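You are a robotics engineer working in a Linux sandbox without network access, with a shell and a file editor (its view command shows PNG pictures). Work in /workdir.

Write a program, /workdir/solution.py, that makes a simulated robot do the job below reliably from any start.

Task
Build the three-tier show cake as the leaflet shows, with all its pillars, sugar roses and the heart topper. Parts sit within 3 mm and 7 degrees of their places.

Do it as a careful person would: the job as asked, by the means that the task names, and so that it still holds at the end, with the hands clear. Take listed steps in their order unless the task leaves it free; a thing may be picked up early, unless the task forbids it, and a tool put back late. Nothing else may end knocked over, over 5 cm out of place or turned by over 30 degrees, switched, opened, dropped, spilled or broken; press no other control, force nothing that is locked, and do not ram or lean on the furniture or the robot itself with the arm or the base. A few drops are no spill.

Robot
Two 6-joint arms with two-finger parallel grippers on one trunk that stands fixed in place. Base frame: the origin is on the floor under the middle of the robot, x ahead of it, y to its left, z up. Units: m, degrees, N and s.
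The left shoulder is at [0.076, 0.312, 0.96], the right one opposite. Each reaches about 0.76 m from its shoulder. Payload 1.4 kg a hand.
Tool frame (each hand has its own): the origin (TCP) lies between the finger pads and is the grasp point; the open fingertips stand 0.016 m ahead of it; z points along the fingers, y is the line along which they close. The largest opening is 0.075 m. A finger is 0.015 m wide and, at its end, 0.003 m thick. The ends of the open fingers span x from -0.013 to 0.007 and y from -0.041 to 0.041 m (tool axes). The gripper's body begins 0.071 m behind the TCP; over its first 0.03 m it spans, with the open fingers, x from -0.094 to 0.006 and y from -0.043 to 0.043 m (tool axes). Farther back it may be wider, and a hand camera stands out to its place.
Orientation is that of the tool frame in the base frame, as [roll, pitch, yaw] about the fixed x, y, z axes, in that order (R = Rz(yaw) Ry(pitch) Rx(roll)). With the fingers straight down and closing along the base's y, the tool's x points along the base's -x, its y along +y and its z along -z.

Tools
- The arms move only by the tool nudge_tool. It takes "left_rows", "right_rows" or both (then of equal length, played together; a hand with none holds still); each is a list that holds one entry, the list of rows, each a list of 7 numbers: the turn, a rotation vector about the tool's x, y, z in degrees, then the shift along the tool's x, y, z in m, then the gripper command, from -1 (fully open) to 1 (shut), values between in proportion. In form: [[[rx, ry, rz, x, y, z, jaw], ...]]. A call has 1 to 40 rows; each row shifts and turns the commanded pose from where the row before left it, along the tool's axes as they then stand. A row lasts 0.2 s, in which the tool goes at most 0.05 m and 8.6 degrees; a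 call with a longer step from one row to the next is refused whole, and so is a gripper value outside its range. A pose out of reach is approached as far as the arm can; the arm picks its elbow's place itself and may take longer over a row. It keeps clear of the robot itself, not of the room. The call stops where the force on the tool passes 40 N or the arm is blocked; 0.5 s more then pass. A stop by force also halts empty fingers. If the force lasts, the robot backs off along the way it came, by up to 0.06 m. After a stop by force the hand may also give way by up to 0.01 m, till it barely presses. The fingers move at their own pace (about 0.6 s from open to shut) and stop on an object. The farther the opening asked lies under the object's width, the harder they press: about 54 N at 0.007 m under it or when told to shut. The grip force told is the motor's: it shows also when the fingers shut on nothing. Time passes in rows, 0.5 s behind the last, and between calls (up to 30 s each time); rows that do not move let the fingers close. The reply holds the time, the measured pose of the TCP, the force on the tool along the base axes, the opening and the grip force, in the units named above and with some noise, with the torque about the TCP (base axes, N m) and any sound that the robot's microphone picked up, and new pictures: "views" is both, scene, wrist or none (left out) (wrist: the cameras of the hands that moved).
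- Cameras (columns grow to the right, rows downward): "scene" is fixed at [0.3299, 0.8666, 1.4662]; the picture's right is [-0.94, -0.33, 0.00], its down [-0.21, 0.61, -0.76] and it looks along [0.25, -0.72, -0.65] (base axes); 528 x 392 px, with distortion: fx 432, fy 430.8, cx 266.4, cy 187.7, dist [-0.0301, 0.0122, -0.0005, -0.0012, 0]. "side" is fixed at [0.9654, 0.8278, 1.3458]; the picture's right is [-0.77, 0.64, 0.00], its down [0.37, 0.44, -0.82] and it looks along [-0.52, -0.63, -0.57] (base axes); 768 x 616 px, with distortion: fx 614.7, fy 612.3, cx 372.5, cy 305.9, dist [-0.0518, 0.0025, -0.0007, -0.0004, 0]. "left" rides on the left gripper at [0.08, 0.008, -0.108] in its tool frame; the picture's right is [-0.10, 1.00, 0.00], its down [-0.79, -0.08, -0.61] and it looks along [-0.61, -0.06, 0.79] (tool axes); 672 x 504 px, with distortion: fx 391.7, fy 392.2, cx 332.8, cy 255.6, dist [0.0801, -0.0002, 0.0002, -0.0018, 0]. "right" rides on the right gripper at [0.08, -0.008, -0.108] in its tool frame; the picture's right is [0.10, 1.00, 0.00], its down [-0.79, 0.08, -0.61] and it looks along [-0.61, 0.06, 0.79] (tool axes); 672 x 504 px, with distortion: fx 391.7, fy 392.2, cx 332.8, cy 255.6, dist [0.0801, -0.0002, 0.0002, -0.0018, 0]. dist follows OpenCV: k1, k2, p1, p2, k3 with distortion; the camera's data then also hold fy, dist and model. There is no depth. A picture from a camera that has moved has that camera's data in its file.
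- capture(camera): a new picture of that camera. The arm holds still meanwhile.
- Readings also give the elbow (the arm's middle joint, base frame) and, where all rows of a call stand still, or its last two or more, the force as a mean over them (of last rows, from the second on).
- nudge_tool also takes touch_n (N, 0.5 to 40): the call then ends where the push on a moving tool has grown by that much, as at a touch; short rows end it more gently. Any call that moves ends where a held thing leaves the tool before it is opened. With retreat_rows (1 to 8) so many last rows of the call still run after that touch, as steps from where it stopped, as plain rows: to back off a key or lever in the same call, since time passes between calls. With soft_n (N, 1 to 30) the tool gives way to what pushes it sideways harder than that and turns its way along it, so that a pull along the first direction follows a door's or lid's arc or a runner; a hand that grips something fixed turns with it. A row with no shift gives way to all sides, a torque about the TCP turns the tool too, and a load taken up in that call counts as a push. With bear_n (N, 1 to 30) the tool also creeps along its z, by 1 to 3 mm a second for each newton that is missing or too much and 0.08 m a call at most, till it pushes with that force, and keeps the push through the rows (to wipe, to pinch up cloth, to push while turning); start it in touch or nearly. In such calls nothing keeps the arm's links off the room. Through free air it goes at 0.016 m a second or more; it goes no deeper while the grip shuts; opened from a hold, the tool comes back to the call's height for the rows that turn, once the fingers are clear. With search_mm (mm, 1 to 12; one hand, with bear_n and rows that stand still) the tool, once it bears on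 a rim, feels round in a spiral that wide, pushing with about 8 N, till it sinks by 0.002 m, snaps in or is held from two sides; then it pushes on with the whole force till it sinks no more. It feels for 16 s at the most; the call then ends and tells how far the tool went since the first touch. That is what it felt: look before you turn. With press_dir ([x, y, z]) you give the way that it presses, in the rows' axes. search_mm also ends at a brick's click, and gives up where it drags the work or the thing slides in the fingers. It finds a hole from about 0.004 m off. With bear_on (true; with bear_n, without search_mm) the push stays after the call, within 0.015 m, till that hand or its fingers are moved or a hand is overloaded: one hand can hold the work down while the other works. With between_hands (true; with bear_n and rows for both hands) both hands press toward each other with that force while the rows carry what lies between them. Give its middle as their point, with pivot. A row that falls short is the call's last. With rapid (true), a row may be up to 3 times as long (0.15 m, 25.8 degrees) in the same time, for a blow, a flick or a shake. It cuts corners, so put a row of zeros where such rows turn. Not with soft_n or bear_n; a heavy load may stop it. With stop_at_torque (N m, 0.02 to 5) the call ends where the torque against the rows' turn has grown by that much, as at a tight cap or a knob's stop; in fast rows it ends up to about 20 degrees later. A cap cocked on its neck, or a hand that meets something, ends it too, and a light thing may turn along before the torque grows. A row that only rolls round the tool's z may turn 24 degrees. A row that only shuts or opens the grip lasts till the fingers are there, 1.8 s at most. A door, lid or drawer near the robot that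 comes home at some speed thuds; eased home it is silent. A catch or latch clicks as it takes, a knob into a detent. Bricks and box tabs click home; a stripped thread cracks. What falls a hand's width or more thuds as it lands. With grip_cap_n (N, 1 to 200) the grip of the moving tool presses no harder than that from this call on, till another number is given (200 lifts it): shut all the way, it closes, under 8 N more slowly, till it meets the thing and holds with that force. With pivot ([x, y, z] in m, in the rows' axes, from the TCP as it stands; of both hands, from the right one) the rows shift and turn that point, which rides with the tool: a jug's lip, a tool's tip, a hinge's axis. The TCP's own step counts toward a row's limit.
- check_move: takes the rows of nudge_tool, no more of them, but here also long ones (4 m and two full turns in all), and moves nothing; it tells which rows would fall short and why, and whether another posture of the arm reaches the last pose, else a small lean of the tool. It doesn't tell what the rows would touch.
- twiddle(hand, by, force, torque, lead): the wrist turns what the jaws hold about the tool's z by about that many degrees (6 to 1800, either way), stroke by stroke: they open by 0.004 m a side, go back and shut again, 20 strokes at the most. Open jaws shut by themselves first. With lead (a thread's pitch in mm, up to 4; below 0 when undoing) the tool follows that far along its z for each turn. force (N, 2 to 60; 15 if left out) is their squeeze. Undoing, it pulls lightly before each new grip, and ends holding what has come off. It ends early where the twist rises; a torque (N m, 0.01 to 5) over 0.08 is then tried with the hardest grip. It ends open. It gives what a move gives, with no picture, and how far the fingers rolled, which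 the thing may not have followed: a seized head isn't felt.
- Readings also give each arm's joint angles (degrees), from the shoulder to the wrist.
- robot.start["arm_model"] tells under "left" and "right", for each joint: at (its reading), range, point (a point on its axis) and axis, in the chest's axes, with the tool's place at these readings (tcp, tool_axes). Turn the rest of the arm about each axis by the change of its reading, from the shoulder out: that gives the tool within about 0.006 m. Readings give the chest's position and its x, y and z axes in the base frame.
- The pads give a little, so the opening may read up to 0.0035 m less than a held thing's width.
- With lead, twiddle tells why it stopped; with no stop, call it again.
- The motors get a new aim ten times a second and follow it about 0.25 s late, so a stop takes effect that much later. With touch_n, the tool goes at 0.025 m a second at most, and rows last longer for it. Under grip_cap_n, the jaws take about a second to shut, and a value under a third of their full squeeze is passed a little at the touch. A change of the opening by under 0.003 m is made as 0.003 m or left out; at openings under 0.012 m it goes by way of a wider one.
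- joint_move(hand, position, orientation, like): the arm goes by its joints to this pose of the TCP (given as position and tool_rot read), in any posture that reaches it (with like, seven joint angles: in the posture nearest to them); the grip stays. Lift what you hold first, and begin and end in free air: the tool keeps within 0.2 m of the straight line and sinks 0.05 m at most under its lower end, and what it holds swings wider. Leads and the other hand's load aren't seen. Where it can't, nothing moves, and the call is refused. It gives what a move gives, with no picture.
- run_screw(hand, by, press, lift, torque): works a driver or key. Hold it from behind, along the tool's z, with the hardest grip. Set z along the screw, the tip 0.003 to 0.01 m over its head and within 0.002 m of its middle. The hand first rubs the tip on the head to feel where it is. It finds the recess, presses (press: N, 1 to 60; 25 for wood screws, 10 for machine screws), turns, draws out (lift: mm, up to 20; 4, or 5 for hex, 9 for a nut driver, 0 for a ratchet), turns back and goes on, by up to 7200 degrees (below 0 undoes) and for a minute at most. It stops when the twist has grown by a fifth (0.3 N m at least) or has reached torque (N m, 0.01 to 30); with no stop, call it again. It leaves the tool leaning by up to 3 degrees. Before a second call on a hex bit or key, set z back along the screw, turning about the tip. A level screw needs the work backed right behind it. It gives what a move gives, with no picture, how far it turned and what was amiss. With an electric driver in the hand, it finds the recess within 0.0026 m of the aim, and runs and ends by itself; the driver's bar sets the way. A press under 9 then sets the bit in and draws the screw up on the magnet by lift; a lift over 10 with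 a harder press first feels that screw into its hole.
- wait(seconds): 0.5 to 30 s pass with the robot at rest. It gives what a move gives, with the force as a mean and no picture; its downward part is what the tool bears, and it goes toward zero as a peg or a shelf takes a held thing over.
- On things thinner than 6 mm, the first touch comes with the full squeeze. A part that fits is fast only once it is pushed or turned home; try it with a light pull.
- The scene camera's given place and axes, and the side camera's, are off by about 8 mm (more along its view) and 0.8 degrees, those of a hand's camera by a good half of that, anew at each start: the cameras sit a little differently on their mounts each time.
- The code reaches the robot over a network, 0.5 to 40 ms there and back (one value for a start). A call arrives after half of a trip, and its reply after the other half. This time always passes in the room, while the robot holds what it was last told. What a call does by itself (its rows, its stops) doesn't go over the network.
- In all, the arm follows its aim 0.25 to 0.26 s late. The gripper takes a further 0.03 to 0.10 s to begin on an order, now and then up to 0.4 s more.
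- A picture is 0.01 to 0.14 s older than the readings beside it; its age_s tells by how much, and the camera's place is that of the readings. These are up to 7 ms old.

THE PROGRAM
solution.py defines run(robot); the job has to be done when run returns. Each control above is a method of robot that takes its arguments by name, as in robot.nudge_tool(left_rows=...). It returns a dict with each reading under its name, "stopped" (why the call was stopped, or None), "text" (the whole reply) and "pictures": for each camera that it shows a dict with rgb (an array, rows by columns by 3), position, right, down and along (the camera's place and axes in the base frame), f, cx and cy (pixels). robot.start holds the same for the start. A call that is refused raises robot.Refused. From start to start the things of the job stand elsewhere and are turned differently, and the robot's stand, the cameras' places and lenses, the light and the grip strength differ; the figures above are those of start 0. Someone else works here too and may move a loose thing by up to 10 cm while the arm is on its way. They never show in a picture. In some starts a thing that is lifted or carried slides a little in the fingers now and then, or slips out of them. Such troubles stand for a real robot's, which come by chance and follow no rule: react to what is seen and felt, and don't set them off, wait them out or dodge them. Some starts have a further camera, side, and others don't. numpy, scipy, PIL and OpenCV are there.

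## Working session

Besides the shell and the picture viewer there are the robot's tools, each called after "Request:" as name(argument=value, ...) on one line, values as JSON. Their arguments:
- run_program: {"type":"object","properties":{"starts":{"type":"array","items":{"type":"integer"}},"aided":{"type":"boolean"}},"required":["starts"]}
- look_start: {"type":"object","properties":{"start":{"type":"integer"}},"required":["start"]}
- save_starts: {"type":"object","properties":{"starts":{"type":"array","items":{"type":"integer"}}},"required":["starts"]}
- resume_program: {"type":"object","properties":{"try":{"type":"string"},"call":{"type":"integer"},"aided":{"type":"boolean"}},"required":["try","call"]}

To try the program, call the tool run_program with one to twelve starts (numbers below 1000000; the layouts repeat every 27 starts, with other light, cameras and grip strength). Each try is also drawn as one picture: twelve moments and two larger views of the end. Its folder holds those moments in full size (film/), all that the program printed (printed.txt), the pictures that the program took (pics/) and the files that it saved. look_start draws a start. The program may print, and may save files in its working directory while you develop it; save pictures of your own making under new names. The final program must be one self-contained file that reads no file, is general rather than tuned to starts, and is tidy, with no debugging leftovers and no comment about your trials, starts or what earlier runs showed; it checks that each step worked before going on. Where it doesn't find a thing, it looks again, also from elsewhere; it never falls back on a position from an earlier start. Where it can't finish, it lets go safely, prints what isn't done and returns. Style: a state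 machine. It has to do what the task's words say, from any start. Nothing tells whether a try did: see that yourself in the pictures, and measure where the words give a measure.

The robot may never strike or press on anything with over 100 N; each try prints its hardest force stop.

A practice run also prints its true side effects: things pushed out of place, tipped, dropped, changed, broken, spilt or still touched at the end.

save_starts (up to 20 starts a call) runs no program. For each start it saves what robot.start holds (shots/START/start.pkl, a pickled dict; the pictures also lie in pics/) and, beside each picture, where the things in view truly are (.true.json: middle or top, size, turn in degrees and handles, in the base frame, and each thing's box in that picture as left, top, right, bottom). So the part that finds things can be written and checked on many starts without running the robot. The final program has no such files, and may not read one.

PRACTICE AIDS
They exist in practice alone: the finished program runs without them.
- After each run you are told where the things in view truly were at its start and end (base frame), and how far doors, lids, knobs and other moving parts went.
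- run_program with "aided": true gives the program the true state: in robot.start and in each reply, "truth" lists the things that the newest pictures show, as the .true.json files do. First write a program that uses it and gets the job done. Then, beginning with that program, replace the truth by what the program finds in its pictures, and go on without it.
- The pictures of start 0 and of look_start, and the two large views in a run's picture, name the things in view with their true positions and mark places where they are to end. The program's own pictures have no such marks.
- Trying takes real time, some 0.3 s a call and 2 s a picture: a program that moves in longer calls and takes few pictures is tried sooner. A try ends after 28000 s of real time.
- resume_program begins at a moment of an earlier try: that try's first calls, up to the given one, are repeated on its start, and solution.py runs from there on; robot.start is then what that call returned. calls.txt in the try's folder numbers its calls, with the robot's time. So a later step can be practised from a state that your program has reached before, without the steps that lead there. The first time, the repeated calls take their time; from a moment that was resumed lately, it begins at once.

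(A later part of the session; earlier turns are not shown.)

```bash
cd /workdir && wc -l src/* && cat src/10_geometry* src/20_shapes* src/25_parts*
```

```text
   178 src/10_geometry.py
   197 src/20_shapes.py
   142 src/25_parts.py
    95 src/30_picture.py
   130 src/40_belief.py
   181 src/50_sight.py
   195 src/55_things.py
   207 src/60_hand.py
   194 src/70_plan.py
   191 src/80_bench.py
   342 src/90_build.py
  2052 total
import itertools

import cv2
import numpy as np
from scipy.optimize import least_squares
from scipy.sparse.csgraph import dijkstra
from scipy.spatial import ConvexHull
from scipy.spatial.transform import Rotation

MM = 0.001
DEG = np.pi / 180
UP = np.array([0.0, 0.0, 1.0])


# ---------------------------------------------------------------- geometry

def turn(vectors):
    """Rotation matrices of rotation vectors."""
    vectors = np.array(vectors, float)
    return Rotation.from_rotvec(vectors.reshape(-1, 3)).as_matrix().reshape(*vectors.shape, 3)


def turn_vector(rotation):
    return Rotation.from_matrix(rotation).as_rotvec()


def about_z(degrees):
    return turn(np.multiply.outer(degrees, UP * DEG))


def frame(rotation=np.eye(3), position=(0.0, 0.0, 0.0)):
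    pose = np.zeros(np.broadcast_shapes(np.shape(rotation)[:-2], np.shape(position)[:-1]) + (4, 4))
    pose[..., :3, :3], pose[..., :3, 3], pose[..., 3, 3] = rotation, position, 1
    return pose


def offset(x=0.0, y=0.0, z=0.0):
    return frame(position=(x, y, z))


def moved(pose, shift):
    return frame(pose[..., :3, :3], pose[..., :3, 3] + shift)


def rotate(rotation, vectors):
    return (rotation @ np.asarray(vectors)[..., None])[..., 0]


def inverse(pose):
    back = np.swapaxes(pose[..., :3, :3], -1, -2)
    return frame(back, -rotate(back, pose[..., :3, 3]))


def apply(pose, points):
    """Points moved by a pose; many poses each move all the points."""
    shift = pose[:3, 3] if pose.ndim == 2 else pose[..., None, :3, 3]
    return np.asarray(points) @ np.swapaxes(pose[..., :3, :3], -1, -2) + shift


def orthonormal(matrix):
    u, _, vt = np.linalg.svd(np.asarray(matrix, float))
    return u @ vt


def length(vectors):
    return np.linalg.norm(vectors, axis=-1)


def unit(vectors):
    return vectors / np.maximum(length(vectors), 1e-12)[..., None]


def angle_about(axis, first, last):
    """The turn about `axis` (radians) that brings one direction round to another."""
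    flat = (first * last).sum(-1) - (first * axis).sum(-1) * (last * axis).sum(-1)
    return np.arctan2((np.cross(first, last) * axis).sum(-1), flat)


def adjoint(pose):
    """Takes a twist (shift, turn) in a frame's own axes to one about the base's origin."""
    rotation = pose[:3, :3]
    return np.block([[rotation, np.cross(pose[:3, 3], rotation.T).T], [np.zeros((3, 3)), rotation]])


def yaw_of(pose):
    return np.arctan2(pose[1, 0] - pose[0, 1], pose[0, 0] + pose[1, 1]) / DEG


def lean_of(pose):
    return np.arccos(np.clip(pose[2, 2], -1, 1)) / DEG


def wrap(degrees, period=360.0):
    return (degrees + period / 2) % period - period / 2


def ring_of(radius, angles):
    return [(radius * np.cos(a * DEG), radius * np.sin(a * DEG)) for a in angles]


def combinations(*ranges):
    """One array for each range; together they list every combination."""
    return np.array(list(itertools.product(*ranges)), float).T


def tool_rotation(heading, tilt, roll=0.0):
    """Fingers that lean by `tilt` from straight down toward `heading`, rolled about themselves."""
    lean = turn(np.multiply.outer(tilt, [0, -DEG, 0]))
    return about_z(heading) @ lean @ np.diag([-1.0, 1.0, -1.0]) @ about_z(roll)


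def blend(first, last, shares):
    vector = turn_vector(first[:3, :3].T @ last[:3, :3])
    return frame(first[:3, :3] @ turn(np.multiply.outer(shares, vector)),
                 first[:3, 3] + np.multiply.outer(shares, last[:3, 3] - first[:3, 3]))


def apart(first, last):
    """Distance (m) and angle (degrees) between two poses."""
    return length(last[:3, 3] - first[:3, 3]), length(turn_vector(first[:3, :3].T @ last[:3, :3])) / DEG


class Chain:
    """Kinematics of an arm with an upright joint, three parallel ones, and two that meet in the wrist."""
    JOINTS = [0, 1, 3, 4, 5, 6]
    LEAST_BEND = 12 * DEG

    def __init__(self, start, side):
        model = start['arm_model'][side]
        chest = frame(orthonormal(np.array(start['chest axes']).T), start['chest position'])
        self.rest = np.radians(model['at'])[self.JOINTS]
        self.low, self.high = np.radians(model['range'])[self.JOINTS].T
        self.points = apply(chest, np.array(model['point'])[self.JOINTS])
        self.axes = unit(np.array(model['axis'])[self.JOINTS] @ chest[:3, :3].T)
        self.tool = chest @ frame(orthonormal(np.array(model['tool_axes']).T), model['tcp'])
        steps = np.linalg.lstsq(np.c_[self.axes[4], -self.axes[5]], self.points[5] - self.points[4], rcond=None)[0]
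        self.wrist = self.points[4] + steps[0] * self.axes[4]
        self.upper, self.fore = np.diff(self.points[1:4], axis=0)
        self.bent = angle_about(self.axes[1], self.upper, self.fore)
        self.low[2] = max(self.low[2], self.rest[2] - self.bent + self.LEAST_BEND)

    def links(self, angles):
        """How each link has moved from the posture at rest."""
        turns = turn((np.asarray(angles) - self.rest)[..., None] * self.axes)
        motions = frame(turns, self.points - rotate(turns, self.points))
        for i in range(1, 6):
            motions[..., i, :, :] = motions[..., i - 1, :, :] @ motions[..., i, :, :]
        return motions

    def forward(self, angles):
        return self.links(angles)[..., 5, :, :] @ self.tool

    def solve(self, goals):
        """Joint angles for poses of the tool, whatever their ranges; the elbow is straight where out of reach."""
        (foot, shoulder, _, hinge), (upright, normal, _, _, swing, roll) = self.points[:4], self.axes
        motion = goals @ inverse(self.tool)
        wrist = rotate(motion[..., :3, :3], self.wrist) + motion[..., :3, 3]
        first = angle_about(upright, self.wrist - foot, wrist - foot)
        back = turn(np.multiply.outer(-first, upright))
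        wrist, rotation = foot + rotate(back, wrist - foot), back @ motion[..., :3, :3]
        new_roll = rotate(rotation, roll)
        new_swing = unit(np.cross(normal, new_roll)) * np.sign(swing @ np.cross(normal, roll))
        pitch = angle_about(normal, swing, new_swing)
        pitched = turn(np.multiply.outer(pitch, normal))
        reach = wrist + rotate(pitched, hinge - self.wrist) - shoulder
        upper, fore, bent = self.upper, self.fore, self.bent
        cosine = (length(reach) ** 2 - upper @ upper - fore @ fore) / (2 * length(upper) * length(fore))
        third = np.sign(bent) * np.arccos(np.clip(cosine, -1, 1)) - bent
        second = angle_about(normal, upper + rotate(turn(np.multiply.outer(third, normal)), fore), reach)
        changes = np.stack([first, second, third, pitch - second - third,
                            angle_about(new_swing, rotate(pitched, roll), new_roll),
                            angle_about(new_roll, new_swing, rotate(rotation, swing))], -1)
        middle = (self.low + self.high) / 2
        return middle + wrap(self.rest + changes - middle, 2 * np.pi)

    def leeway(self, angles):
        """How far (degrees) the joints stand from the nearest end of a range."""
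        return np.minimum(angles - self.low, self.high - angles).min(-1) / DEG


# ---------------------------------------------------------------- shapes

class Edges:
    """Points on the edges that a camera can see of a shape, with the material on either side."""
    FIELDS = ('points', 'along', 'outward', 'inner', 'outer', 'blur', 'label')

    def __init__(self, points, along, outward, inner, outer, blur, label):
        count = len(points)
        self.points, self.along, self.outward = points, along, outward
        self.inner, self.outer, self.blur, self.label = (
            np.broadcast_to(value, count) for value in (inner, outer, blur, label))

    def __getitem__(self, keep):
        return Edges(*(getattr(self, name)[keep] for name in self.FIELDS))

    def placed(self, pose):
        rotation = pose[:3, :3]
        return Edges(apply(pose, self.points), self.along @ rotation.T, self.outward @ rotation.T,
                     self.inner, self.outer, self.blur, self.label)

    @staticmethod
    def join(pieces):
        pieces = [Edges(*[np.zeros((0, 3))] * 3, '', '', 1.0, '')] + pieces
        return Edges(*(np.concatenate([getattr(piece, name) for piece in pieces]) for name in Edges.FIELDS))


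class Lathe:
    """A surface of revolution about a vertical axis.

    The profile lists (radius, height, material of the band that follows) in mm, with the solid to
    its left. `blur` tells how far the real outline strays from it, in mm.
    """

    def __init__(self, label, profile, centre=(0.0, 0.0), blur=0.0):
        self.label, self.blur, self.density = label, blur * MM, 2 if label == 'peg' else 1
        self.centre = np.array([*centre, 0.0])
        self.profile = np.array([row[:2] for row in profile]) * MM
        self.materials = [row[2] for row in profile[:-1]]
        self.slopes = unit(np.diff(self.profile, axis=0))
        self.normals = self.slopes[:, ::-1] * [1, -1]

    def edges(self, eye, spacing):
        eye = eye - self.centre
        pieces = [self.rim(i, eye, spacing) for i in range(1, len(self.materials))]
        pieces += [self.limbs(i, eye, spacing / self.density) for i in range(len(self.materials))]
        return [piece for piece in pieces if piece is not None]

    def rim(self, i, eye, spacing):
        """The parts of a corner of the profile that show as an outline or a change of colour."""
        (radius, height), below, above = self.profile[i], self.materials[i - 1], self.materials[i]
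        count = int(np.clip(2 * np.pi * radius / spacing, 14, 150))
        angle = np.arange(count) * 2 * np.pi / count
        radial = np.c_[np.cos(angle), np.sin(angle), np.zeros(count)]
        view = np.c_[radial @ eye - radius, np.full(count, eye[2] - height)]
        first, second = view @ self.normals[i - 1] > 0, view @ self.normals[i] > 0
        convex = self.slopes[i] @ self.normals[i - 1] < 0
        outline = (first != second) & convex
        border = first & second & (below != above)
        inner, outer = np.where(first, below, above), np.where(border, above, '')
        keep = (outline | border) & (inner != '') & ~(border & (outer == ''))
        if not keep.any():
            return None
        out = np.where(outline[:, None], self.normals[i - 1] + self.normals[i], self.slopes[i - 1] + self.slopes[i])
        away = np.where(first[:, None], self.slopes[i - 1], -self.slopes[i])
        out = unit(np.where(outline[:, None], unit(out) * 0.01 + away, out))
        return Edges(self.centre + radius * radial + height * UP, np.cross(UP, radial),
                     out[:, :1] * radial + out[:, 1:] * UP, inner, outer, self.blur, self.label)[keep]

    def limbs(self, i, eye, spacing):
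        """The two straight outlines of one band."""
        (radius, height), normal = self.profile[i], self.normals[i]
        width = length(self.profile[i + 1] - self.profile[i])
        count = int(width / spacing + 0.3)
        if normal[0] < 0.3 or not count or not self.materials[i]:
            return None
        cosine = (radius - (eye[2] - height) * normal[1] / normal[0]) / max(np.hypot(*eye[:2]), 1e-6)
        if abs(cosine) > 0.95:
            return None
        angle = np.arctan2(eye[1], eye[0]) + np.repeat([-1, 1], count) * np.arccos(cosine)
        radial = np.c_[np.cos(angle), np.sin(angle), np.zeros(2 * count)]
        spots = self.profile[i] + np.tile((np.arange(count) + 0.5) / count, 2)[:, None] * width * self.slopes[i]
        return Edges(self.centre + spots[:, :1] * radial + spots[:, 1:] * UP,
                     self.slopes[i, 0] * radial + self.slopes[i, 1] * UP, normal[0] * radial + normal[1] * UP,
                     self.materials[i], '', self.blur, self.label)


class Hole:
    """A chamfered hole in a level face: the radii of its mouth and bore and the chamfer's depth, in mm."""

    def __init__(self, label, centre, height, size, material):
        self.label, self.material = label, material
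        self.centre = np.array([*centre, height * MM])
        self.mouth, self.bore, self.depth = np.array(size) * MM

    def edges(self, eye, spacing):
        eye = eye - self.centre
        if eye[2] < 0.08 * np.linalg.norm(eye):
            return []
        pieces = []
        for radius, depth in ((self.mouth, 0.0), (self.bore, self.depth)):
            count = int(np.clip(3 * np.pi * radius / spacing, 8, 24))
            radial = np.c_[ring_of(1.0, np.arange(count) * 360 / count), np.zeros(count)]
            points = radius * radial - depth * UP
            exits = points + (eye - points) * depth / (eye[2] + depth)
            shows = np.linalg.norm(exits, axis=1) < self.mouth + (-0.3 * MM if depth else MM)
            pieces.append(Edges(points + self.centre, np.cross(UP, radial), -radial, self.material, 'dark', 0.0, self.label)[shows])
        return pieces


def spaced(corners, spacing):
    """Evenly spaced points along a line through the corners, and its direction at each."""
    steps = np.diff(corners, axis=0)
    marks = np.r_[0, np.cumsum(np.linalg.norm(steps, axis=1))]
    count = max(2, int(marks[-1] / spacing))
    spots = (np.arange(count) + 0.5) / count * marks[-1]
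    index = np.searchsorted(marks, spots) - 1
    along = unit(steps)[index]
    return corners[index] + along * (spots - marks[index])[:, None], along


class Wire:
    """An outline given by its corners (mm) and the direction that leads off the solid."""

    def __init__(self, label, corners, outward, material):
        self.label, self.corners, self.material = label, np.array(corners) * MM, material
        self.outward = np.array(outward, float)

    def edges(self, eye, spacing):
        points, along = spaced(self.corners, spacing)
        return [Edges(points, along, np.broadcast_to(self.outward, points.shape), self.material, '', 0.0, self.label)]


class Slab:
    """A flat outline (mm, counter-clockwise) in the xy plane of `pose`, drawn out along its z."""

    def __init__(self, label, outline, thickness, material, pose=np.eye(4), blur=0.0):
        self.label, self.material, self.pose, self.blur = label, material, pose, blur * MM
        self.corners = np.c_[np.array(outline + outline[:1]) * MM, np.zeros(len(outline) + 1)]
        self.thickness = thickness * MM

    def edges(self, eye, spacing):
        eye = apply(inverse(self.pose), eye)
        points, along = spaced(self.corners, spacing)
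        outward = np.cross(along, UP)
        wall = ((eye - points) * outward).sum(1) > 0
        pieces = []
        for height, sign in ((0.0, -1), (self.thickness, 1)):
            face = (eye[2] - height) * sign > 0
            away = np.where(wall[:, None], sign * UP, outward)
            piece = Edges(points + height * UP, along, away, self.material, '', self.blur, self.label)
            pieces.append(piece[wall != face].placed(self.pose))
        return pieces


class Hull:
    """A convex solid (corners in mm) that hides what lies behind it and that the arms keep clear of."""

    def __init__(self, corners):
        hull = ConvexHull(np.array(corners) * MM)
        self.corners = hull.points[hull.vertices]
        self.planes = np.unique(hull.equations.round(6), axis=0)
        self.middle = (self.corners.min(0) + self.corners.max(0)) / 2
        self.radius = length(self.corners - self.middle).max()

    @staticmethod
    def drum(radius, low, high, centre=(0.0, 0.0)):
        sides = ring_of(radius, np.arange(0, 360, 15 if radius > 20 else 45))
        return Hull([(x + centre[0] / MM, y + centre[1] / MM, z) for x, y in sides for z in (low, high)])

    @staticmethod
    def box(*spans):
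        return Hull(list(itertools.product(*spans)))

    def distance(self, points):
        return (points @ self.planes[:, :3].T + self.planes[:, 3]).max(-1)

    def hides(self, eye, points, grow):
        """Whether the solid, grown by `grow`, lies between the eye and each point."""
        height = self.planes[:, :3] @ eye + self.planes[:, 3] - grow
        rate = (points - eye) @ self.planes[:, :3].T
        crossing = -height / np.where(np.abs(rate) < 1e-12, 1e-12, rate)
        enter = np.where(rate < 0, crossing, 0).max(1)
        return enter < np.minimum(np.where(rate >= 0, crossing, 1).min(1), 1)


class Shape:
    def __init__(self, surfaces, hulls):
        self.surfaces, self.hulls = surfaces, hulls

    def edges(self, eye, spacing):
        edges = Edges.join([piece for surface in self.surfaces for piece in surface.edges(eye, spacing)])
        hidden = np.zeros(len(edges.points), bool)
        for hull in self.hulls:
            hidden |= hull.hides(eye, edges.points + 4 * MM * unit(eye - edges.points), -0.8 * MM)
        return edges[~hidden]


# ---------------------------------------------------------------- the kit (mm)

SMALL_HOLE, BIG_HOLE, SOCKET = (4.5, 2.6, 1.9), (7.1, 5.1, 1.9), (7.3, 4.2, 3.2)
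LARGE_HEIGHT, MEDIUM_HEIGHT, SMALL_HEIGHT, RACK_HEIGHT, RISER_HEIGHT = 87.0, 66.0, 56.0, 36.0, 36.0
LONG_PILLAR, SHORT_PILLAR = 62.0, 46.0
BOARD_RADIUS = 125 * MM
MEDIUM_SIZE, SMALL_SIZE = (~81.2, ~68.0, MEDIUM_HEIGHT), (~56.5, ~44.6, SMALL_HEIGHT)
CENTRE = (0.0, 0.0)
LONG_PILLAR_SPOTS = ring_of(~46.1 * MM, (0, 120, -120))
SHORT_PILLAR_SPOTS = ring_of(~33.9 * MM, (0, 120, -120))
ROSE_SPOTS = ring_of(~78.1 * MM, (60, -60, 180))
RACK_SPOTS = [(x * MM, y * MM) for x in (-58, 0, 58) for y in (28, -28)]


def icing(radius, base, top):
    """Profile of a cake with its ribbon."""
    round_edge = [(radius - ~6.6 * (1 - np.cos(a)), top - ~4.2 * (1 - np.sin(a)), 'cake') for a in np.linspace(0, np.pi / 2, 5)]
    return [(radius + 0.6, base + 4, 'cake'), (radius + 0.6, base + ~6.7, 'pink'), (radius + 0.6, base + ~20.9, 'cake'), *round_edge, (0, top, '')]


def cake_hull(radius, base, top):
    return Hull([(x, y, z) for r, z in ((radius, base), (radius, top - 4), (radius - 4, top))
                 for x, y in ring_of(r, range(0, 360, 15))])


def large_shape():
    board, radius = ~12.9, ~99.6
    drum = [(0, 0, ''), (~124.2, 0, 'gold'), (~124.6, board - 1.5, 'gold'), (~123.3, board, 'gold'), (0, board, '')]
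    surfaces = [Lathe('board', drum), Lathe('cake', icing(radius, board, LARGE_HEIGHT))]
    surfaces += [Hole('hole', spot, LARGE_HEIGHT, SMALL_HOLE, 'cake') for spot in [CENTRE] + ROSE_SPOTS]
    surfaces += [Hole('hole', spot, LARGE_HEIGHT, BIG_HOLE, 'cake') for spot in LONG_PILLAR_SPOTS]
    return Shape(surfaces, [Hull.drum(125, 0, board), cake_hull(radius, board, LARGE_HEIGHT)])


def tier_shape(plate, radius, height, peg_spots, hole_spots):
    """A tier on its plate, with the pegs under it; heights count from the plate's underside."""
    thick = ~5.2
    peg = [(0, -11, 'white'), (~1.4, -11, 'white'), (~4.1, ~-9.7, 'white'), (~3.9, 0, '')]
    surfaces = [Lathe('plate', [(0, 0, 'white'), (plate, 0, 'white'), (plate, thick, 'white'), (0, thick, '')], blur=1.0),
                Lathe('cake', icing(radius, thick, height)), Hole('hole', CENTRE, height, SMALL_HOLE, 'cake')]
    surfaces += [Hole('hole', spot, height, BIG_HOLE, 'cake') for spot in hole_spots]
    surfaces += [Lathe('peg', peg, spot) for spot in peg_spots]
    return Shape(surfaces, [Hull.drum(plate + 1, 0, thick), cake_hull(radius, thick, height)])


def riser_shape():
    return Shape([], [Hull.drum(26, 0, RISER_HEIGHT)])


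def rack_shape(hole, empty):
    x, y = ~84.5, ~53.7
    outline = [(-x, -y), (x, -y), (x, y), (-x, y)]
    surfaces = [Slab('rack', outline, RACK_HEIGHT, 'wood')]
    surfaces += [Hole('hole', spot, RACK_HEIGHT, hole, 'wood') for spot in empty]
    return Shape(surfaces, [Hull.box((-x, x), (-y, y), (0, RACK_HEIGHT))])


def pillar_shape(height, loose):
    """Heights count from the flange that it stands on; the peg shows only while it is loose."""
    flange, shaft, peg = ~11.8, ~8.6, ~5.0
    rows = [(0, 0), (flange, 0), (flange, ~3.6), (~10.5, ~5.6), (shaft, ~9.8), (~8.3, height - ~8.7),
            (flange, height - ~3.3), (flange, height), (0, height)]
    surfaces = [Lathe('body', [(*row, 'white') for row in rows]), Hole('socket', CENTRE, height, SOCKET, 'white')]
    if loose:
        surfaces.append(Lathe('peg', [(*row, 'white') for row in ((0, -26), (~3.0, -26), (peg, ~-22.5), (peg, 0))]))
    return Shape(surfaces, [Hull.drum(flange, 0, 3.5), Hull.drum(shaft, 0, height), Hull.drum(flange, height - 4, height)])


def pin(material):
    return Lathe('peg', [(*row, material) for row in ((0, -22), (~0.8, -22), (~2.1, ~-19.0), (~2.1, 0))])


def rose_shape(colour, width, loose):
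    rows = width / 26 * np.array([(0, 2.5), (~8.0, ~2.8), (~12.1, ~5.9), (~13.5, ~13.2), (~12.4, ~15.4), (~4.6, ~19.4), (0, 18.5)])
    surfaces = [Lathe('bloom', [(*row, colour) for row in rows], blur=width / 26)] + [pin('white')] * loose
    bloom = Hull([(x, y, z) for r, z in rows[1:-1] for x, y in ring_of(r, range(0, 360, 45))])
    return Shape(surfaces, [bloom, Hull.drum(0.42 * width, -1.5, 1.5)])


def heart_shape(loose):
    """The heart stands in the plane x = 0."""
    t = np.linspace(2 * np.pi, 0, 40, endpoint=False)
    outline = list(zip(~23.6 * np.sin(t) ** 3,
                       ~37.4 + ~1.48 * (13 * np.cos(t) - 5 * np.cos(2 * t) - 2 * np.cos(3 * t) - np.cos(4 * t))))
    thick = ~5.4
    upright = frame(np.array([[0, 0, 1.0], [1, 0, 0], [0, 1, 0]]), (-thick / 2 * MM, 0, 0))
    foot = [(*row, 'gold') for row in ((0, 0), (~8.8, 0), (~8.8, ~1.6), (~2.4, ~3.7), (~2.6, 14))]
    surfaces = [Slab('heart', outline, thick, 'gold', upright), Lathe('foot', foot)] + [pin('gold')] * loose
    plate = Hull([(x, y, z) for y, z in outline for x in (-thick / 2, thick / 2)])
    return Shape(surfaces, [plate, Hull.drum(9, 0, 3)])


def finger_shape(side, barred):
    """A finger whose pad lies in the plane y = 0 and whose back faces `side` (1 or -1) along y."""
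    back = [(~5.6, ~3.4, ~12.0), (~5.9, ~7.5, ~-12.1), (~5.8, ~23.6, ~-50.3), (~3.1, ~25.6, ~-61.5)]
    far = [(~-5.2, ~-0.0, ~14.4), (~-18.1, ~0.1, ~1.2), (~-48.7, ~2.2, ~-32.7)]
    flip = np.array([1.0, side, 1.0])
    surfaces = [Wire('back', back[:3 + barred] * flip, (0, side, 0.3), 'finger'), Wire('far', far * flip, (-1, -side, 1), 'finger'),
                Wire('tip', [(6, 0.7, ~14.3), (6, 2.5, ~14.7)] * flip, (0, 0, 1), 'finger')]
    if barred:
        surfaces.append(Wire('bar', [(7, -20, ~-64.5), (7, -3, ~-64.5)] * flip, (0, 0, 1), 'finger'))
    waist = [(7, 0, -12), (7, 7.5, -12), (-30, 0, -12), (-30, 7.5, -12)]
    blade = Hull((waist + [(6, 0, 15.5), (6, 3, 15.5), (-6, 0, 15.5), (-6, 3, 15.5)]) * flip)
    root = Hull((waist + [(7, 24, -50), (7, 27, -65), (7, 27, -80), (7, 2, -80), (-64, 2, -50), (-64, 22, -50),
                          (-94, 2, -70), (-94, 22, -70), (-94, 2, -80), (-94, 22, -80)]) * flip)
    return Shape(surfaces, [blade, root])


def palm_shape():
    """The gripper's body and its motor."""
    motor = [(x - 44, y, z) for x, y in ring_of(33, range(0, 360, 45)) for z in (-101, -215)]
    return Shape([], [Hull.box((-94, 7), (-46, 46), (-101, -71)), Hull(motor)])


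def camera_shape(place):
    """A hand's camera on its bracket."""
    around = np.array(list(itertools.product((-1, 1), repeat=3)))
    return Shape([], [Hull(place / MM + (6, 0, -8) + 15 * around),
                      Hull([*(place / MM + 6 * around), *((-20, 0, -135) + 6 * around)])])


def finger_balls():
    """Rows of x, y, z, radius and wanted clearance for a finger whose back faces +y."""
    levels = ((15.5, -6, 0, 3, 2.5), (2, -18, 0, 5, 3), (-12, -30, 0, 7.5, 3), (-31, -47, 1, 16, 3),
              (-50, -64, 2, 24, 3), (-68, -94, 2, 26, 3))
    return np.array([(x, y, z, 0, need) for z, far, pad, back, need in levels
                     for x in np.linspace(far, 6.5, 2 + int(-far / 17)) for y in (pad, back)]) * MM


def on_finger(points, margin):
    """Whether points (in the tool's axes) lie within a margin of a finger's outline, as seen along y."""
    across, back = points[..., 0], 15.5 * MM - points[..., 2]
    return (back > -margin) & (across < 6.5 * MM + margin) & (across + 0.88 * back > -6 * MM - 1.33 * margin)


def palm_balls(camera):
    rows = [(x, y, z, 0, 7) for x in (7, -27, -60, -94) for y in (-43, -14, 14, 43) for z in (-71, -101)]
    rows += [(-44, 0, z, 34, 10) for z in (-120, -155, -190)]
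    rows += [(*(camera / MM + (6, 0, -8)), 18, 7), (55, camera[1] / MM, -122, 8, 7), (25, 0, -128, 8, 7)]
    return np.array(rows) * MM
```

```bash
cd /workdir && cat src/60_hand* src/70_plan*
```

```text
# ---------------------------------------------------------------- the arms

class Trouble(Exception):
    """A step didn't work."""


class Hand:
    """One arm with its gripper and camera. Poses given to it are true ones, not read ones."""
    SLACK = spread(1.5, 0.25)
    LINK_RADIUS = 42 * MM
    FRICTION = np.radians([0.12, 0.4, 0.15, 0.2, 0.25, 0.15])
    MOST_LEAD = np.radians([0.8, 1.5, 1.5, 2.0, 2.0, 1.5])
    END_MARGIN = 1.2 * DEG
    STIFFNESS = np.array([75, 75, 75, 11, 11, 11.0])

    def __init__(self, robot, belief, side):
        self.robot, self.belief, self.side = robot, belief, side
        self.chain = Chain(robot.start, side)
        self.joints = Joints(belief, self.chain)
        self.tool = Body(belief, 'tool', self.joints, np.eye(4), self.SLACK)
        self.reading = self.chain.tool
        self.take_readings(robot.start)
        self.command, self.opening, self.home, self.load = self.reading, self.gap, self.angles, None
        self.burden, self.bearing, self.bias, self.astray = 0.0, np.zeros(6), np.zeros(6), False
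        self.mount = inverse(self.reading) @ Picture(robot.start['pictures'][side]).read_pose
        self.camera = Body(belief, 'camera', self.tool, self.mount, spread((2.6, 2.8, 5.5), 0.4))
        self.palm_shapes, self.palm_balls = (palm_shape(), camera_shape(self.mount[:3, 3])), palm_balls(self.mount[:3, 3])
        self.finger_shapes = {sign: finger_shape(sign, (sign > 0) == (side == 'left')) for sign in (-1, 1)}
        self.bones = [(1, *self.chain.points[1:3]), (2, *self.chain.points[2:4]), (3, self.chain.points[3], self.chain.wrist)]
        corners = np.array(list(itertools.product((-1, 1), repeat=3))) * self.LINK_RADIUS * 0.85
        self.bone_shapes = [Shape([], [Hull(np.r_[first + corners, last + corners] / MM)]) for _, first, last in self.bones]

    @property
    def angles(self):
        return self.joints.angles

    def take_readings(self, reply):
        rotation = Rotation.from_euler('xyz', reply[self.side + '_tool_rot'], degrees=True).as_matrix()
        self.gap = reply[self.side + '_finger_gap']
        self.note_pose(frame(rotation, reply[self.side + '_position']))

    def note_pose(self, reading):
        """What pictures told of the arm's slack holds the less the farther it moves."""
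        distance, angle = apart(self.reading, reading)
        keep = np.exp(-distance / 0.12 - angle / 40)
        self.belief.forget(self.tool.slot, self.SLACK, keep)
        self.tool.value = blend(np.eye(4), self.tool.value, keep)
        self.reading, self.joints.angles = reading, self.chain.solve(reading)

    def picture(self):
        picture = Picture(self.robot.capture(camera=self.side)['pictures'][self.side])
        self.note_pose(picture.read_pose @ inverse(self.mount))
        return picture

    def solve(self, goals):
        """Joint readings at which the tool truly stands at these poses."""
        return self.chain.solve(inverse(self.joints.stand) @ goals @ inverse(self.tool.value)) - self.joints.value

    def posture(self, goal):
        """Like `solve`, but where a joint would pass its end, the tool leans about what it holds instead."""
        angles, point = self.solve(goal), self.load.value[:3, 3] if self.load else np.zeros(3)
        levers = np.array([20, 20, 4 if self.load and self.load.is_round else 20]) * MM

        def miss(trial):
            pose = self.pose_at(trial)
            return np.r_[apply(pose, point) - apply(goal, point), levers * turn_vector(pose[:3, :3] @ goal[:3, :3].T)] / MM

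        low, high = np.array(self.range(self.END_MARGIN + 0.8 * DEG)) - self.sag(angles)
        if (np.clip(angles, low, high) == angles).all():
            return angles
        nearest = least_squares(miss, np.clip(angles, low, high), bounds=(low, high))
        if length(nearest.fun) > 5:
            raise Trouble(f'a pose lies out of the {self.side} arm\'s reach')
        return nearest.x

    def range(self, margin):
        """The joints' ends, less a margin; the elbow's lower end already has one."""
        return self.chain.low + margin - 6 * DEG * (np.arange(6) == 2), self.chain.high - margin

    def pose_at(self, angles):
        return self.joints.links(angles)[..., 5, :, :] @ self.chain.tool @ self.tool.value

    def solids(self, angles=None):
        """The arm's shapes, now or in another posture; the two fingers and the palm come first."""
        tool = self.tool if angles is None else Solid(None, self.pose_at(angles), None)
        links = self.joints.links(self.angles if angles is None else angles)
        return ([Solid(tool, offset(y=sign * self.gap / 2), shape, 1.5 * MM) for sign, shape in self.finger_shapes.items()]
                + [Solid(tool, np.eye(4), shape, 3 * MM) for shape in self.palm_shapes]
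                + [Solid(None, links[bone[0]], shape, 5 * MM) for bone, shape in zip(self.bones, self.bone_shapes)])

    def balls(self, angles, gap):
        """For each posture the centres of balls that cover the arm and its load, their radii and wanted clearances."""
        finger = finger_balls() + (0, gap / 2, 0, 0, 0)
        rows = np.r_[finger, finger * (1, -1, 1, 1, 1), self.palm_balls]
        if self.load:
            points = apply(self.load.value, self.load.corners)
            rows = np.r_[rows, np.c_[points, np.tile((0, 3 * MM), (len(points), 1))]]
        links = self.joints.links(angles)
        centres = [apply(links[:, 5] @ self.chain.tool @ self.tool.value, rows[:, :3])]
        for (link, first, last), shares in zip(self.bones, ((0.7,), np.arange(0, 1, 0.2), (0.0, 1.0))):
            centres.append(apply(links[:, link], first + np.outer(shares, last - first)))
        centres = np.concatenate(centres, 1)
        extra = np.ones(centres.shape[1] - len(rows))
        return centres, np.r_[rows[:, 3], extra * self.LINK_RADIUS], np.r_[rows[:, 4], extra * 12 * MM]

    def sag(self, angles):
        """By how much the joints give under the weight that the hand bears."""
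        if not self.burden:
            return np.zeros_like(angles)
        links = self.chain.links(angles)
        arms = (links[..., 5:, :, :] @ self.chain.tool @ self.load.value)[..., :3, 3] - links[..., :3, 3]
        arms -= rotate(links[..., :3, :3], self.chain.points)
        return self.burden * np.cross(rotate(links[..., :3, :3], self.chain.axes), arms)[..., 2] / self.STIFFNESS

    def friction(self):
        return self.FRICTION + 0.1 * np.abs(self.bearing)

    def lead(self):
        """How far each joint trails its aim, beyond what the load accounts for."""
        return self.chain.solve(self.command) - self.angles - self.bearing

    def learn_bias(self, change):
        """A joint that has just moved through free air trails by its friction; the rest of its lead will stay."""
        bias = np.clip(self.lead() - np.sign(change) * self.friction(), -0.7 * self.MOST_LEAD, 0.7 * self.MOST_LEAD)
        self.bias += 0.6 * smooth_step(np.abs(change), 0.08 * DEG, 0.3 * DEG) * (bias - self.bias)

    def aim_for(self, angles):
        return self.chain.forward(np.clip(angles, *self.range(self.END_MARGIN)))

    def play(self, poses, **options):
        """Sends the arm through poses as its motors read them, one for each row."""
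        jaw = float(np.clip(1 - 2 * self.opening / OPEN, -1, 1))
        for first in range(0, len(poses), 40):
            steps = inverse(np.array([self.command, *poses[first:first + 40]])[:-1]) @ poses[first:first + 40]
            rows = np.c_[turn_vector(steps[:, :3, :3]) / DEG, steps[:, :3, 3], np.full(len(steps), jaw)]
            reply = self.robot.nudge_tool(**{self.side + '_rows': [rows.tolist()]}, views='none', **options)
            self.command = poses[first:first + 40][-1]
            self.take_readings(reply)
            distance, angle = apart(self.command, self.reading)
            if reply['stopped'] or distance > 60 * MM or angle > 15 or 'out of reach' in reply['text']:
                self.command, self.bearing, self.astray = self.reading, np.zeros(6), True
                raise Trouble(f'the {self.side} arm stopped: {reply["stopped"] or "it fell short"}')

    def take_new_aim(self):
        """After a stop the arm's aim is unknown; this sets it to where the arm stands."""
        angles, self.astray = self.angles + self.sag(self.angles), False
        aim = self.aim_for(angles)
        try:
            reply = self.robot.joint_move(hand=self.side, position=aim[:3, 3].tolist(), like=np.insert(angles / DEG, 2, 0).tolist(),
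                                          orientation=Rotation.from_matrix(aim[:3, :3]).as_euler('xyz', degrees=True).tolist())
        except self.robot.Refused:
            return
        self.take_readings(reply)
        self.command, self.bearing, self.bias = aim, self.sag(angles), np.zeros(6)

    @staticmethod
    def stepped(first, last, pace, swing=7.0):
        distance, angle = apart(first, last)
        count = int(max(distance / pace, angle / swing)) + 1
        return blend(first, last, np.arange(1, count + 1) / count)

    def follow(self, postures):
        """Moves straight in joint space through the postures."""
        pace, swing = (25 * MM, 6.0) if self.load else (40 * MM, 8.0)
        poses = [self.command]
        for first, last in zip([self.angles, *postures], postures):
            fine = np.linspace(first, last, int(np.abs(last - first).max() / DEG) + 2)
            fine = self.aim_for(fine + self.sag(fine) + self.bias)
            for pose, following in zip(fine[1:], [*fine[2:], None]):
                if following is None or max(np.divide(apart(poses[-1], following), (pace, swing))) > 1:
                    poses.extend(self.stepped(poses[-1], pose, 45 * MM, 8.4))
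        self.bearing = self.sag(last)
        self.play(np.array(poses[1:] + poses[-1:] * 3))
        self.learn_bias((last - first) / 10)

    def slide(self, goal, pace=12 * MM):
        """Moves straight to a pose, leading each joint by as much as its friction holds it back."""
        angles = self.posture(goal)
        way, lead = np.sign(angles - self.angles), self.lead() - self.bias
        needed = way * np.clip(way * lead, self.friction(), self.MOST_LEAD)
        lead += (needed - lead) * smooth_step(np.abs(angles - self.angles), 0.04 * DEG, 0.2 * DEG)
        self.bearing = self.sag(angles)
        aim = self.aim_for(angles + lead + self.bias + self.bearing)
        self.play(np.r_[self.stepped(self.command, aim, pace), [aim] * 2])

    def settle(self, goal, across=0.6 * MM, height=1.2 * MM, pace=12 * MM, rounds=7):
        """Slides through free air again and again until the readings say that the tool is there."""
        goal = self.pose_at(self.posture(goal))
        point = self.load.value[:3, 3] if self.load else np.zeros(3)
        for _ in range(rounds):
            miss, before = apply(goal, point) - apply(self.tool.pose, point), self.angles
            if length(miss[:2]) < across and abs(miss[2]) < height and apart(goal, self.tool.pose)[1] < 1:
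                return
            self.slide(goal, pace)
            self.learn_bias(self.angles - before)

    def lower_to_touch(self, most):
        try:
            self.play(self.stepped(self.command, moved(self.command, -most * UP), 5 * MM), touch_n=8.0)
        except Trouble:
            self.take_new_aim()

    def grip(self, opening, force=None):
        self.opening = opening
        self.play(np.array([self.command] * (3 if force else 1)), **({'grip_cap_n': force} if force else {}))


# ---------------------------------------------------------------- planning

def fixture(*boxes):
    return Solid(None, np.eye(4), Shape([], [Hull.box(*spans) for spans in boxes]))


TABLE_TOP = fixture(((400, 1500), (-1000, 1000), (0, TABLE / MM)))
TRUNK = fixture(((-150, 150), (-450, 450), (0, 865)), ((-100, 60), (-60, 60), (0, 1600)))
BOUNDS = fixture(((800, 1500), (-1000, 1000), (0, 1600)), ((-300, 1500), (680, 1000), (0, 1600)),
                 ((-300, 1500), (-1000, -680), (0, 1600)))
ROOM = [TABLE_TOP, TRUNK, BOUNDS]


def clearance(hand, angles, gap, obstacles, margin=0.0):
    """For each posture the arm's least clearance, as a multiple of the wanted one (3 at the most)."""
    centres, radii, needs = hand.balls(np.atleast_2d(angles), gap)
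    ratio = np.full(centres.shape[:2], 3.0)
    for solid in obstacles:
        local = apply(inverse(solid.pose), centres)
        wanted = np.maximum(needs, margin) + 8 * solid.halo
        for hull in solid.shape.hulls:
            rows, balls = np.nonzero(length(local - hull.middle) < hull.radius + radii + 3 * wanted)
            room = hull.distance(local[rows, balls]) - radii[balls]
            ratio[rows, balls] = np.minimum(ratio[rows, balls], room / wanted[balls])
    return ratio.min(1)


def strain(hand, poses, gap, obstacles, margin=0.0, least_leeway=5.0):
    """What it costs the arm to stand at each pose: much near a joint's end or an obstacle."""
    angles = hand.solve(poses.reshape(-1, 4, 4))
    leeway = hand.chain.leeway(angles)
    cost, within = np.full(len(angles), np.inf), leeway > least_leeway
    if within.any():
        room = clearance(hand, angles[within], gap, obstacles, margin)
        cost[within] = (np.where(room > 0.5, np.maximum(1.6 - room, 0) ** 2 * 4, np.inf)
                        + 3 * np.maximum(1 - leeway[within] / 30, 0) ** 2)
    return cost.reshape(poses.shape[:-2])


def handling_cost(hand, part, pose, grips, cost, obstacles):
    """Adds what it costs to come to each grip of a part at this pose with open fingers, and to lift it."""
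    grasps, across = pose @ grips, -pose[1, 3] * np.sign(hand.chain.points[0, 1])
    cost, approach = cost + 100 * max(across, 0) ** 2, part.approach(grasps)
    stages = ((grasps, part.opening), (approach, part.opening), (moved(grasps, part.lift * UP), part.width),
              (moved(grasps, (approach - grasps)[..., :3, 3] / 2), part.opening))
    for poses, gap in stages:
        possible = np.isfinite(cost)
        cost[possible] += strain(hand, poses[possible], gap, obstacles, least_leeway=part.least_leeway) / 2
    return cost


def setting_cost(hand, part, seat, holds, cost, obstacles):
    """The same for a seat, where a tier may go in leaning a little if the wrist can't hold it level."""
    best = handling_cost(hand, part, seat.pose, holds, cost, obstacles)
    for lean in part.leans:
        dipped = frame(turn(lean * DEG * np.cross(UP, holds[..., :3, 2]))) @ holds
        best = np.minimum(best, handling_cost(hand, part, seat.pose, dipped, cost + (lean / 1.8) ** 2, obstacles))
    return best


def by_turn(taking, setting):
    """Costs of a transfer for each turn of the part on its new seat, each kind of grip and each side."""
    return np.array([taking + np.roll(setting, -turns, 1) for turns in range(len(AZIMUTHS))])


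class Transfer:
    """The cheapest way for a hand to take a part and set it on a seat; `onward` prices each turn that it may have there."""

    def __init__(self, hand, part, seat, taking, setting, onward):
        total = by_turn(taking, setting) + onward[:, None, None]
        turns, style, side = np.unravel_index(np.argmin(total), total.shape)
        self.hand, self.part, self.seat = hand, part, seat
        self.cost, self.grip, self.yaw = total[turns, style, side], part.grips()[0][style, side], AZIMUTHS[turns]
        self.hold, self.onward, self.azimuth = part.holds()[style, side], onward, AZIMUTHS[side]
        self.origin, self.first_yaw = part.seat, yaw_of(inverse(part.seat.pose) @ part.pose)

    def rest(self, height=0.0):
        """The part's pose on the seat, or at a height over it."""
        return self.seat.pose @ frame(about_z(self.yaw), height * UP)

    def carried(self, height):
        """The tool's pose with the held part's lowest peg at a height over its place, as upright as the arm can hold it."""
        pose = self.hand.pose_at(self.hand.posture(self.rest(height) @ inverse(self.part.value)))
        miss = self.miss(pose @ self.part.value, height)
        return moved(pose, -np.r_[miss[:, :2].mean(0), miss[:, 2].min()])

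    def miss(self, pose, height=0.0):
        """How far each peg's tip is off its place when the part has this pose."""
        return apply(pose, self.part.peg_tips) - apply(self.rest(height), self.part.peg_tips)

    def is_met_by(self, pose):
        place, on_table = inverse(self.rest()) @ pose, self.seat in self.part.homes
        turned = abs(wrap(yaw_of(place), 360 / self.part.symmetry))
        return on_table or length(place[:3, 3]) < 3 * MM and lean_of(place) < 6 and turned < 6

    def adapt(self, obstacles):
        """Picks the turn on the seat anew, for the way that the part truly sits in the hand."""
        holds = frame(about_z(AZIMUTHS)) @ inverse(self.part.value)
        change = np.abs(wrap(AZIMUTHS - self.yaw))
        cost = setting_cost(self.hand, self.part, self.seat, holds, self.onward + (change > 0) + change / 90, obstacles)
        if np.isfinite(cost.min()):
            self.yaw = AZIMUTHS[np.argmin(cost)]

    def turn_back(self):
        self.seat, self.yaw, self.onward = self.origin, self.first_yaw, np.zeros(len(AZIMUTHS))

    def shun(self):
        """Makes grips like this one dearer from now on."""
        dislike = 4 * np.exp(-(wrap(AZIMUTHS - self.azimuth) / 25) ** 2)
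        self.part.shunned[self.hand] = self.part.shunned.get(self.hand, 0) + dislike


def plan_transfer(hands, part, seat, obstacles):
    """The first leg of the cheapest way to the seat: straight there, or to a spare seat for a new grip."""
    grips, grip_cost = part.grips()
    free = np.where(np.isfinite(grip_cost), 0, np.inf)
    fitting = np.where(AZIMUTHS % (360 / part.symmetry) == 0, 0, np.inf)
    taking = {hand: handling_cost(hand, part, part.pose, grips, grip_cost + part.shunned.get(hand, 0), obstacles)
              for hand in hands}
    setting = {hand: setting_cost(hand, part, seat, part.holds(), free, obstacles) for hand in hands}
    plans = [Transfer(hand, part, seat, taking[hand], setting[hand], fitting) for hand in hands]
    if min(plan.cost for plan in plans) > part.regrip_cost:
        rest = {hand: (by_turn(grip_cost, setting[hand]) + fitting[:, None, None]).min(0) for hand in hands}
        for spare in (home for home in part.homes if home.part in (None, part)):
            there = {hand: handling_cost(hand, part, spare.pose, grips, free, obstacles) for hand in hands}
            onward = np.min([by_turn(rest[hand], there[hand]).min((1, 2)) for hand in hands], 0) + part.regrip_cost
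            plans += [Transfer(hand, part, spare, taking[hand], there[hand], onward) for hand in hands]
    return min(plans, key=lambda plan: plan.cost)


def plan_views(hand, targets, elevations, distance, obstacles, blockers, other_eye=None):
    """Postures from which the hand's camera sees the targets, across the line of sight of `other_eye`; the best first."""
    aim = targets.mean(0)
    azimuth, elevation, scale, side, dip = combinations(range(-120, 121, 10), elevations, (0.85, 1, 1.2, 1.45),
                                                        (-18, 0, 18), (17, 27))
    rotation = tool_rotation(azimuth + side, 90 - elevation - dip)
    eyes = aim - (distance * scale)[:, None] * tool_rotation(azimuth, 90 - elevation)[:, :, 2]
    poses = frame(rotation, eyes - rotate(rotation, hand.camera.value[:3, 3]))
    cost = (strain(hand, poses, OPEN, obstacles, 15 * MM) + 6 * np.log(scale) ** 2 + (side / 30) ** 2
            + np.abs(elevation - elevations[0]) / 20)
    cost += (azimuth / 40) ** 2 if other_eye is None else 4 * (unit(eyes - aim) @ unit(other_eye - aim)) ** 2
    angles = hand.solve(poses)
    cost += 0.5 * length(angles - hand.angles)
    order = [i for i in np.argsort(cost)[:200] if np.isfinite(cost[i])]
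    for i in order:
        cost[i] += 8 * hidden(eyes[i], targets, blockers).mean()
    chosen = []
    for i in sorted(order, key=lambda i: cost[i]):
        if all(length(angles[i] - posture) > 0.35 for posture in chosen):
            chosen.append(angles[i])
    return chosen[:4]


def plan_route(hand, goal, obstacles):
    """Postures to pass through on the way to the goal, clear of the obstacles; or None."""
    margin, gap = 18 * MM, max(hand.gap, hand.opening)
    if hand.chain.leeway(goal) < 1 or clearance(hand, goal, gap, obstacles)[0] < 0.4:
        return None
    ends = hand.pose_at(np.array([hand.angles, goal]))
    end_room = 0.85 * clearance(hand, np.array([hand.angles, goal]), gap, obstacles, margin) - 0.1
    poses = blend(*ends, np.array([0, 0.5, 1]))
    inward = unit((hand.chain.points[0] - poses[:, :3, 3]) * (1, 1, 0))
    vias = [moved(poses, back * inward + rise * UP) for back in (0, 0.06, 0.14) for rise in (0, 0.04, 0.1, 0.18)]
    vias = np.r_[hand.solve(np.concatenate(vias)), [hand.home, (hand.home + goal) / 2, (hand.home + hand.angles) / 2]]
    vias = np.r_[vias, vias + np.random.default_rng(0).normal(0, 15 * DEG, vias.shape)]
    vias = vias[hand.chain.leeway(vias) > 4]
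    nodes = np.r_[[hand.angles, goal], vias[clearance(hand, vias, gap, obstacles, margin) > 0.6]]

    def passable(first, last):
        angles = np.linspace(first, last, int(np.abs(last - first).max() / (1.5 * DEG)) + 2)
        tools = hand.pose_at(angles)
        if isinstance(hand.load, Tier) and (tools @ hand.load.value)[:, 2, 2].min() < np.cos(18 * DEG):
            return False
        wanted = (end_room + length(tools[:, None, :3, 3] - ends[:, :3, 3]) / (80 * MM)).min(1)
        return (clearance(hand, angles, gap, obstacles, margin) >= np.minimum(wanted, 1)).all()

    weights, checked = length(nodes[:, None] - nodes) + 0.15, set()
    for _ in range(300):
        previous = dijkstra(weights, indices=1, return_predecessors=True)[1]
        route = [0]
        while route[-1] > 1 or route == [0]:
            route.append(previous[route[-1]])
        if route[-1] < 0:
            return None
        for leg in zip(route, route[1:]):
            if leg not in checked and not passable(*nodes[list(leg)]):
                weights[leg] = weights[leg[::-1]] = np.inf
                break
            checked.add(leg)
        else:
            return list(nodes[route[1:]])
    return None
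```

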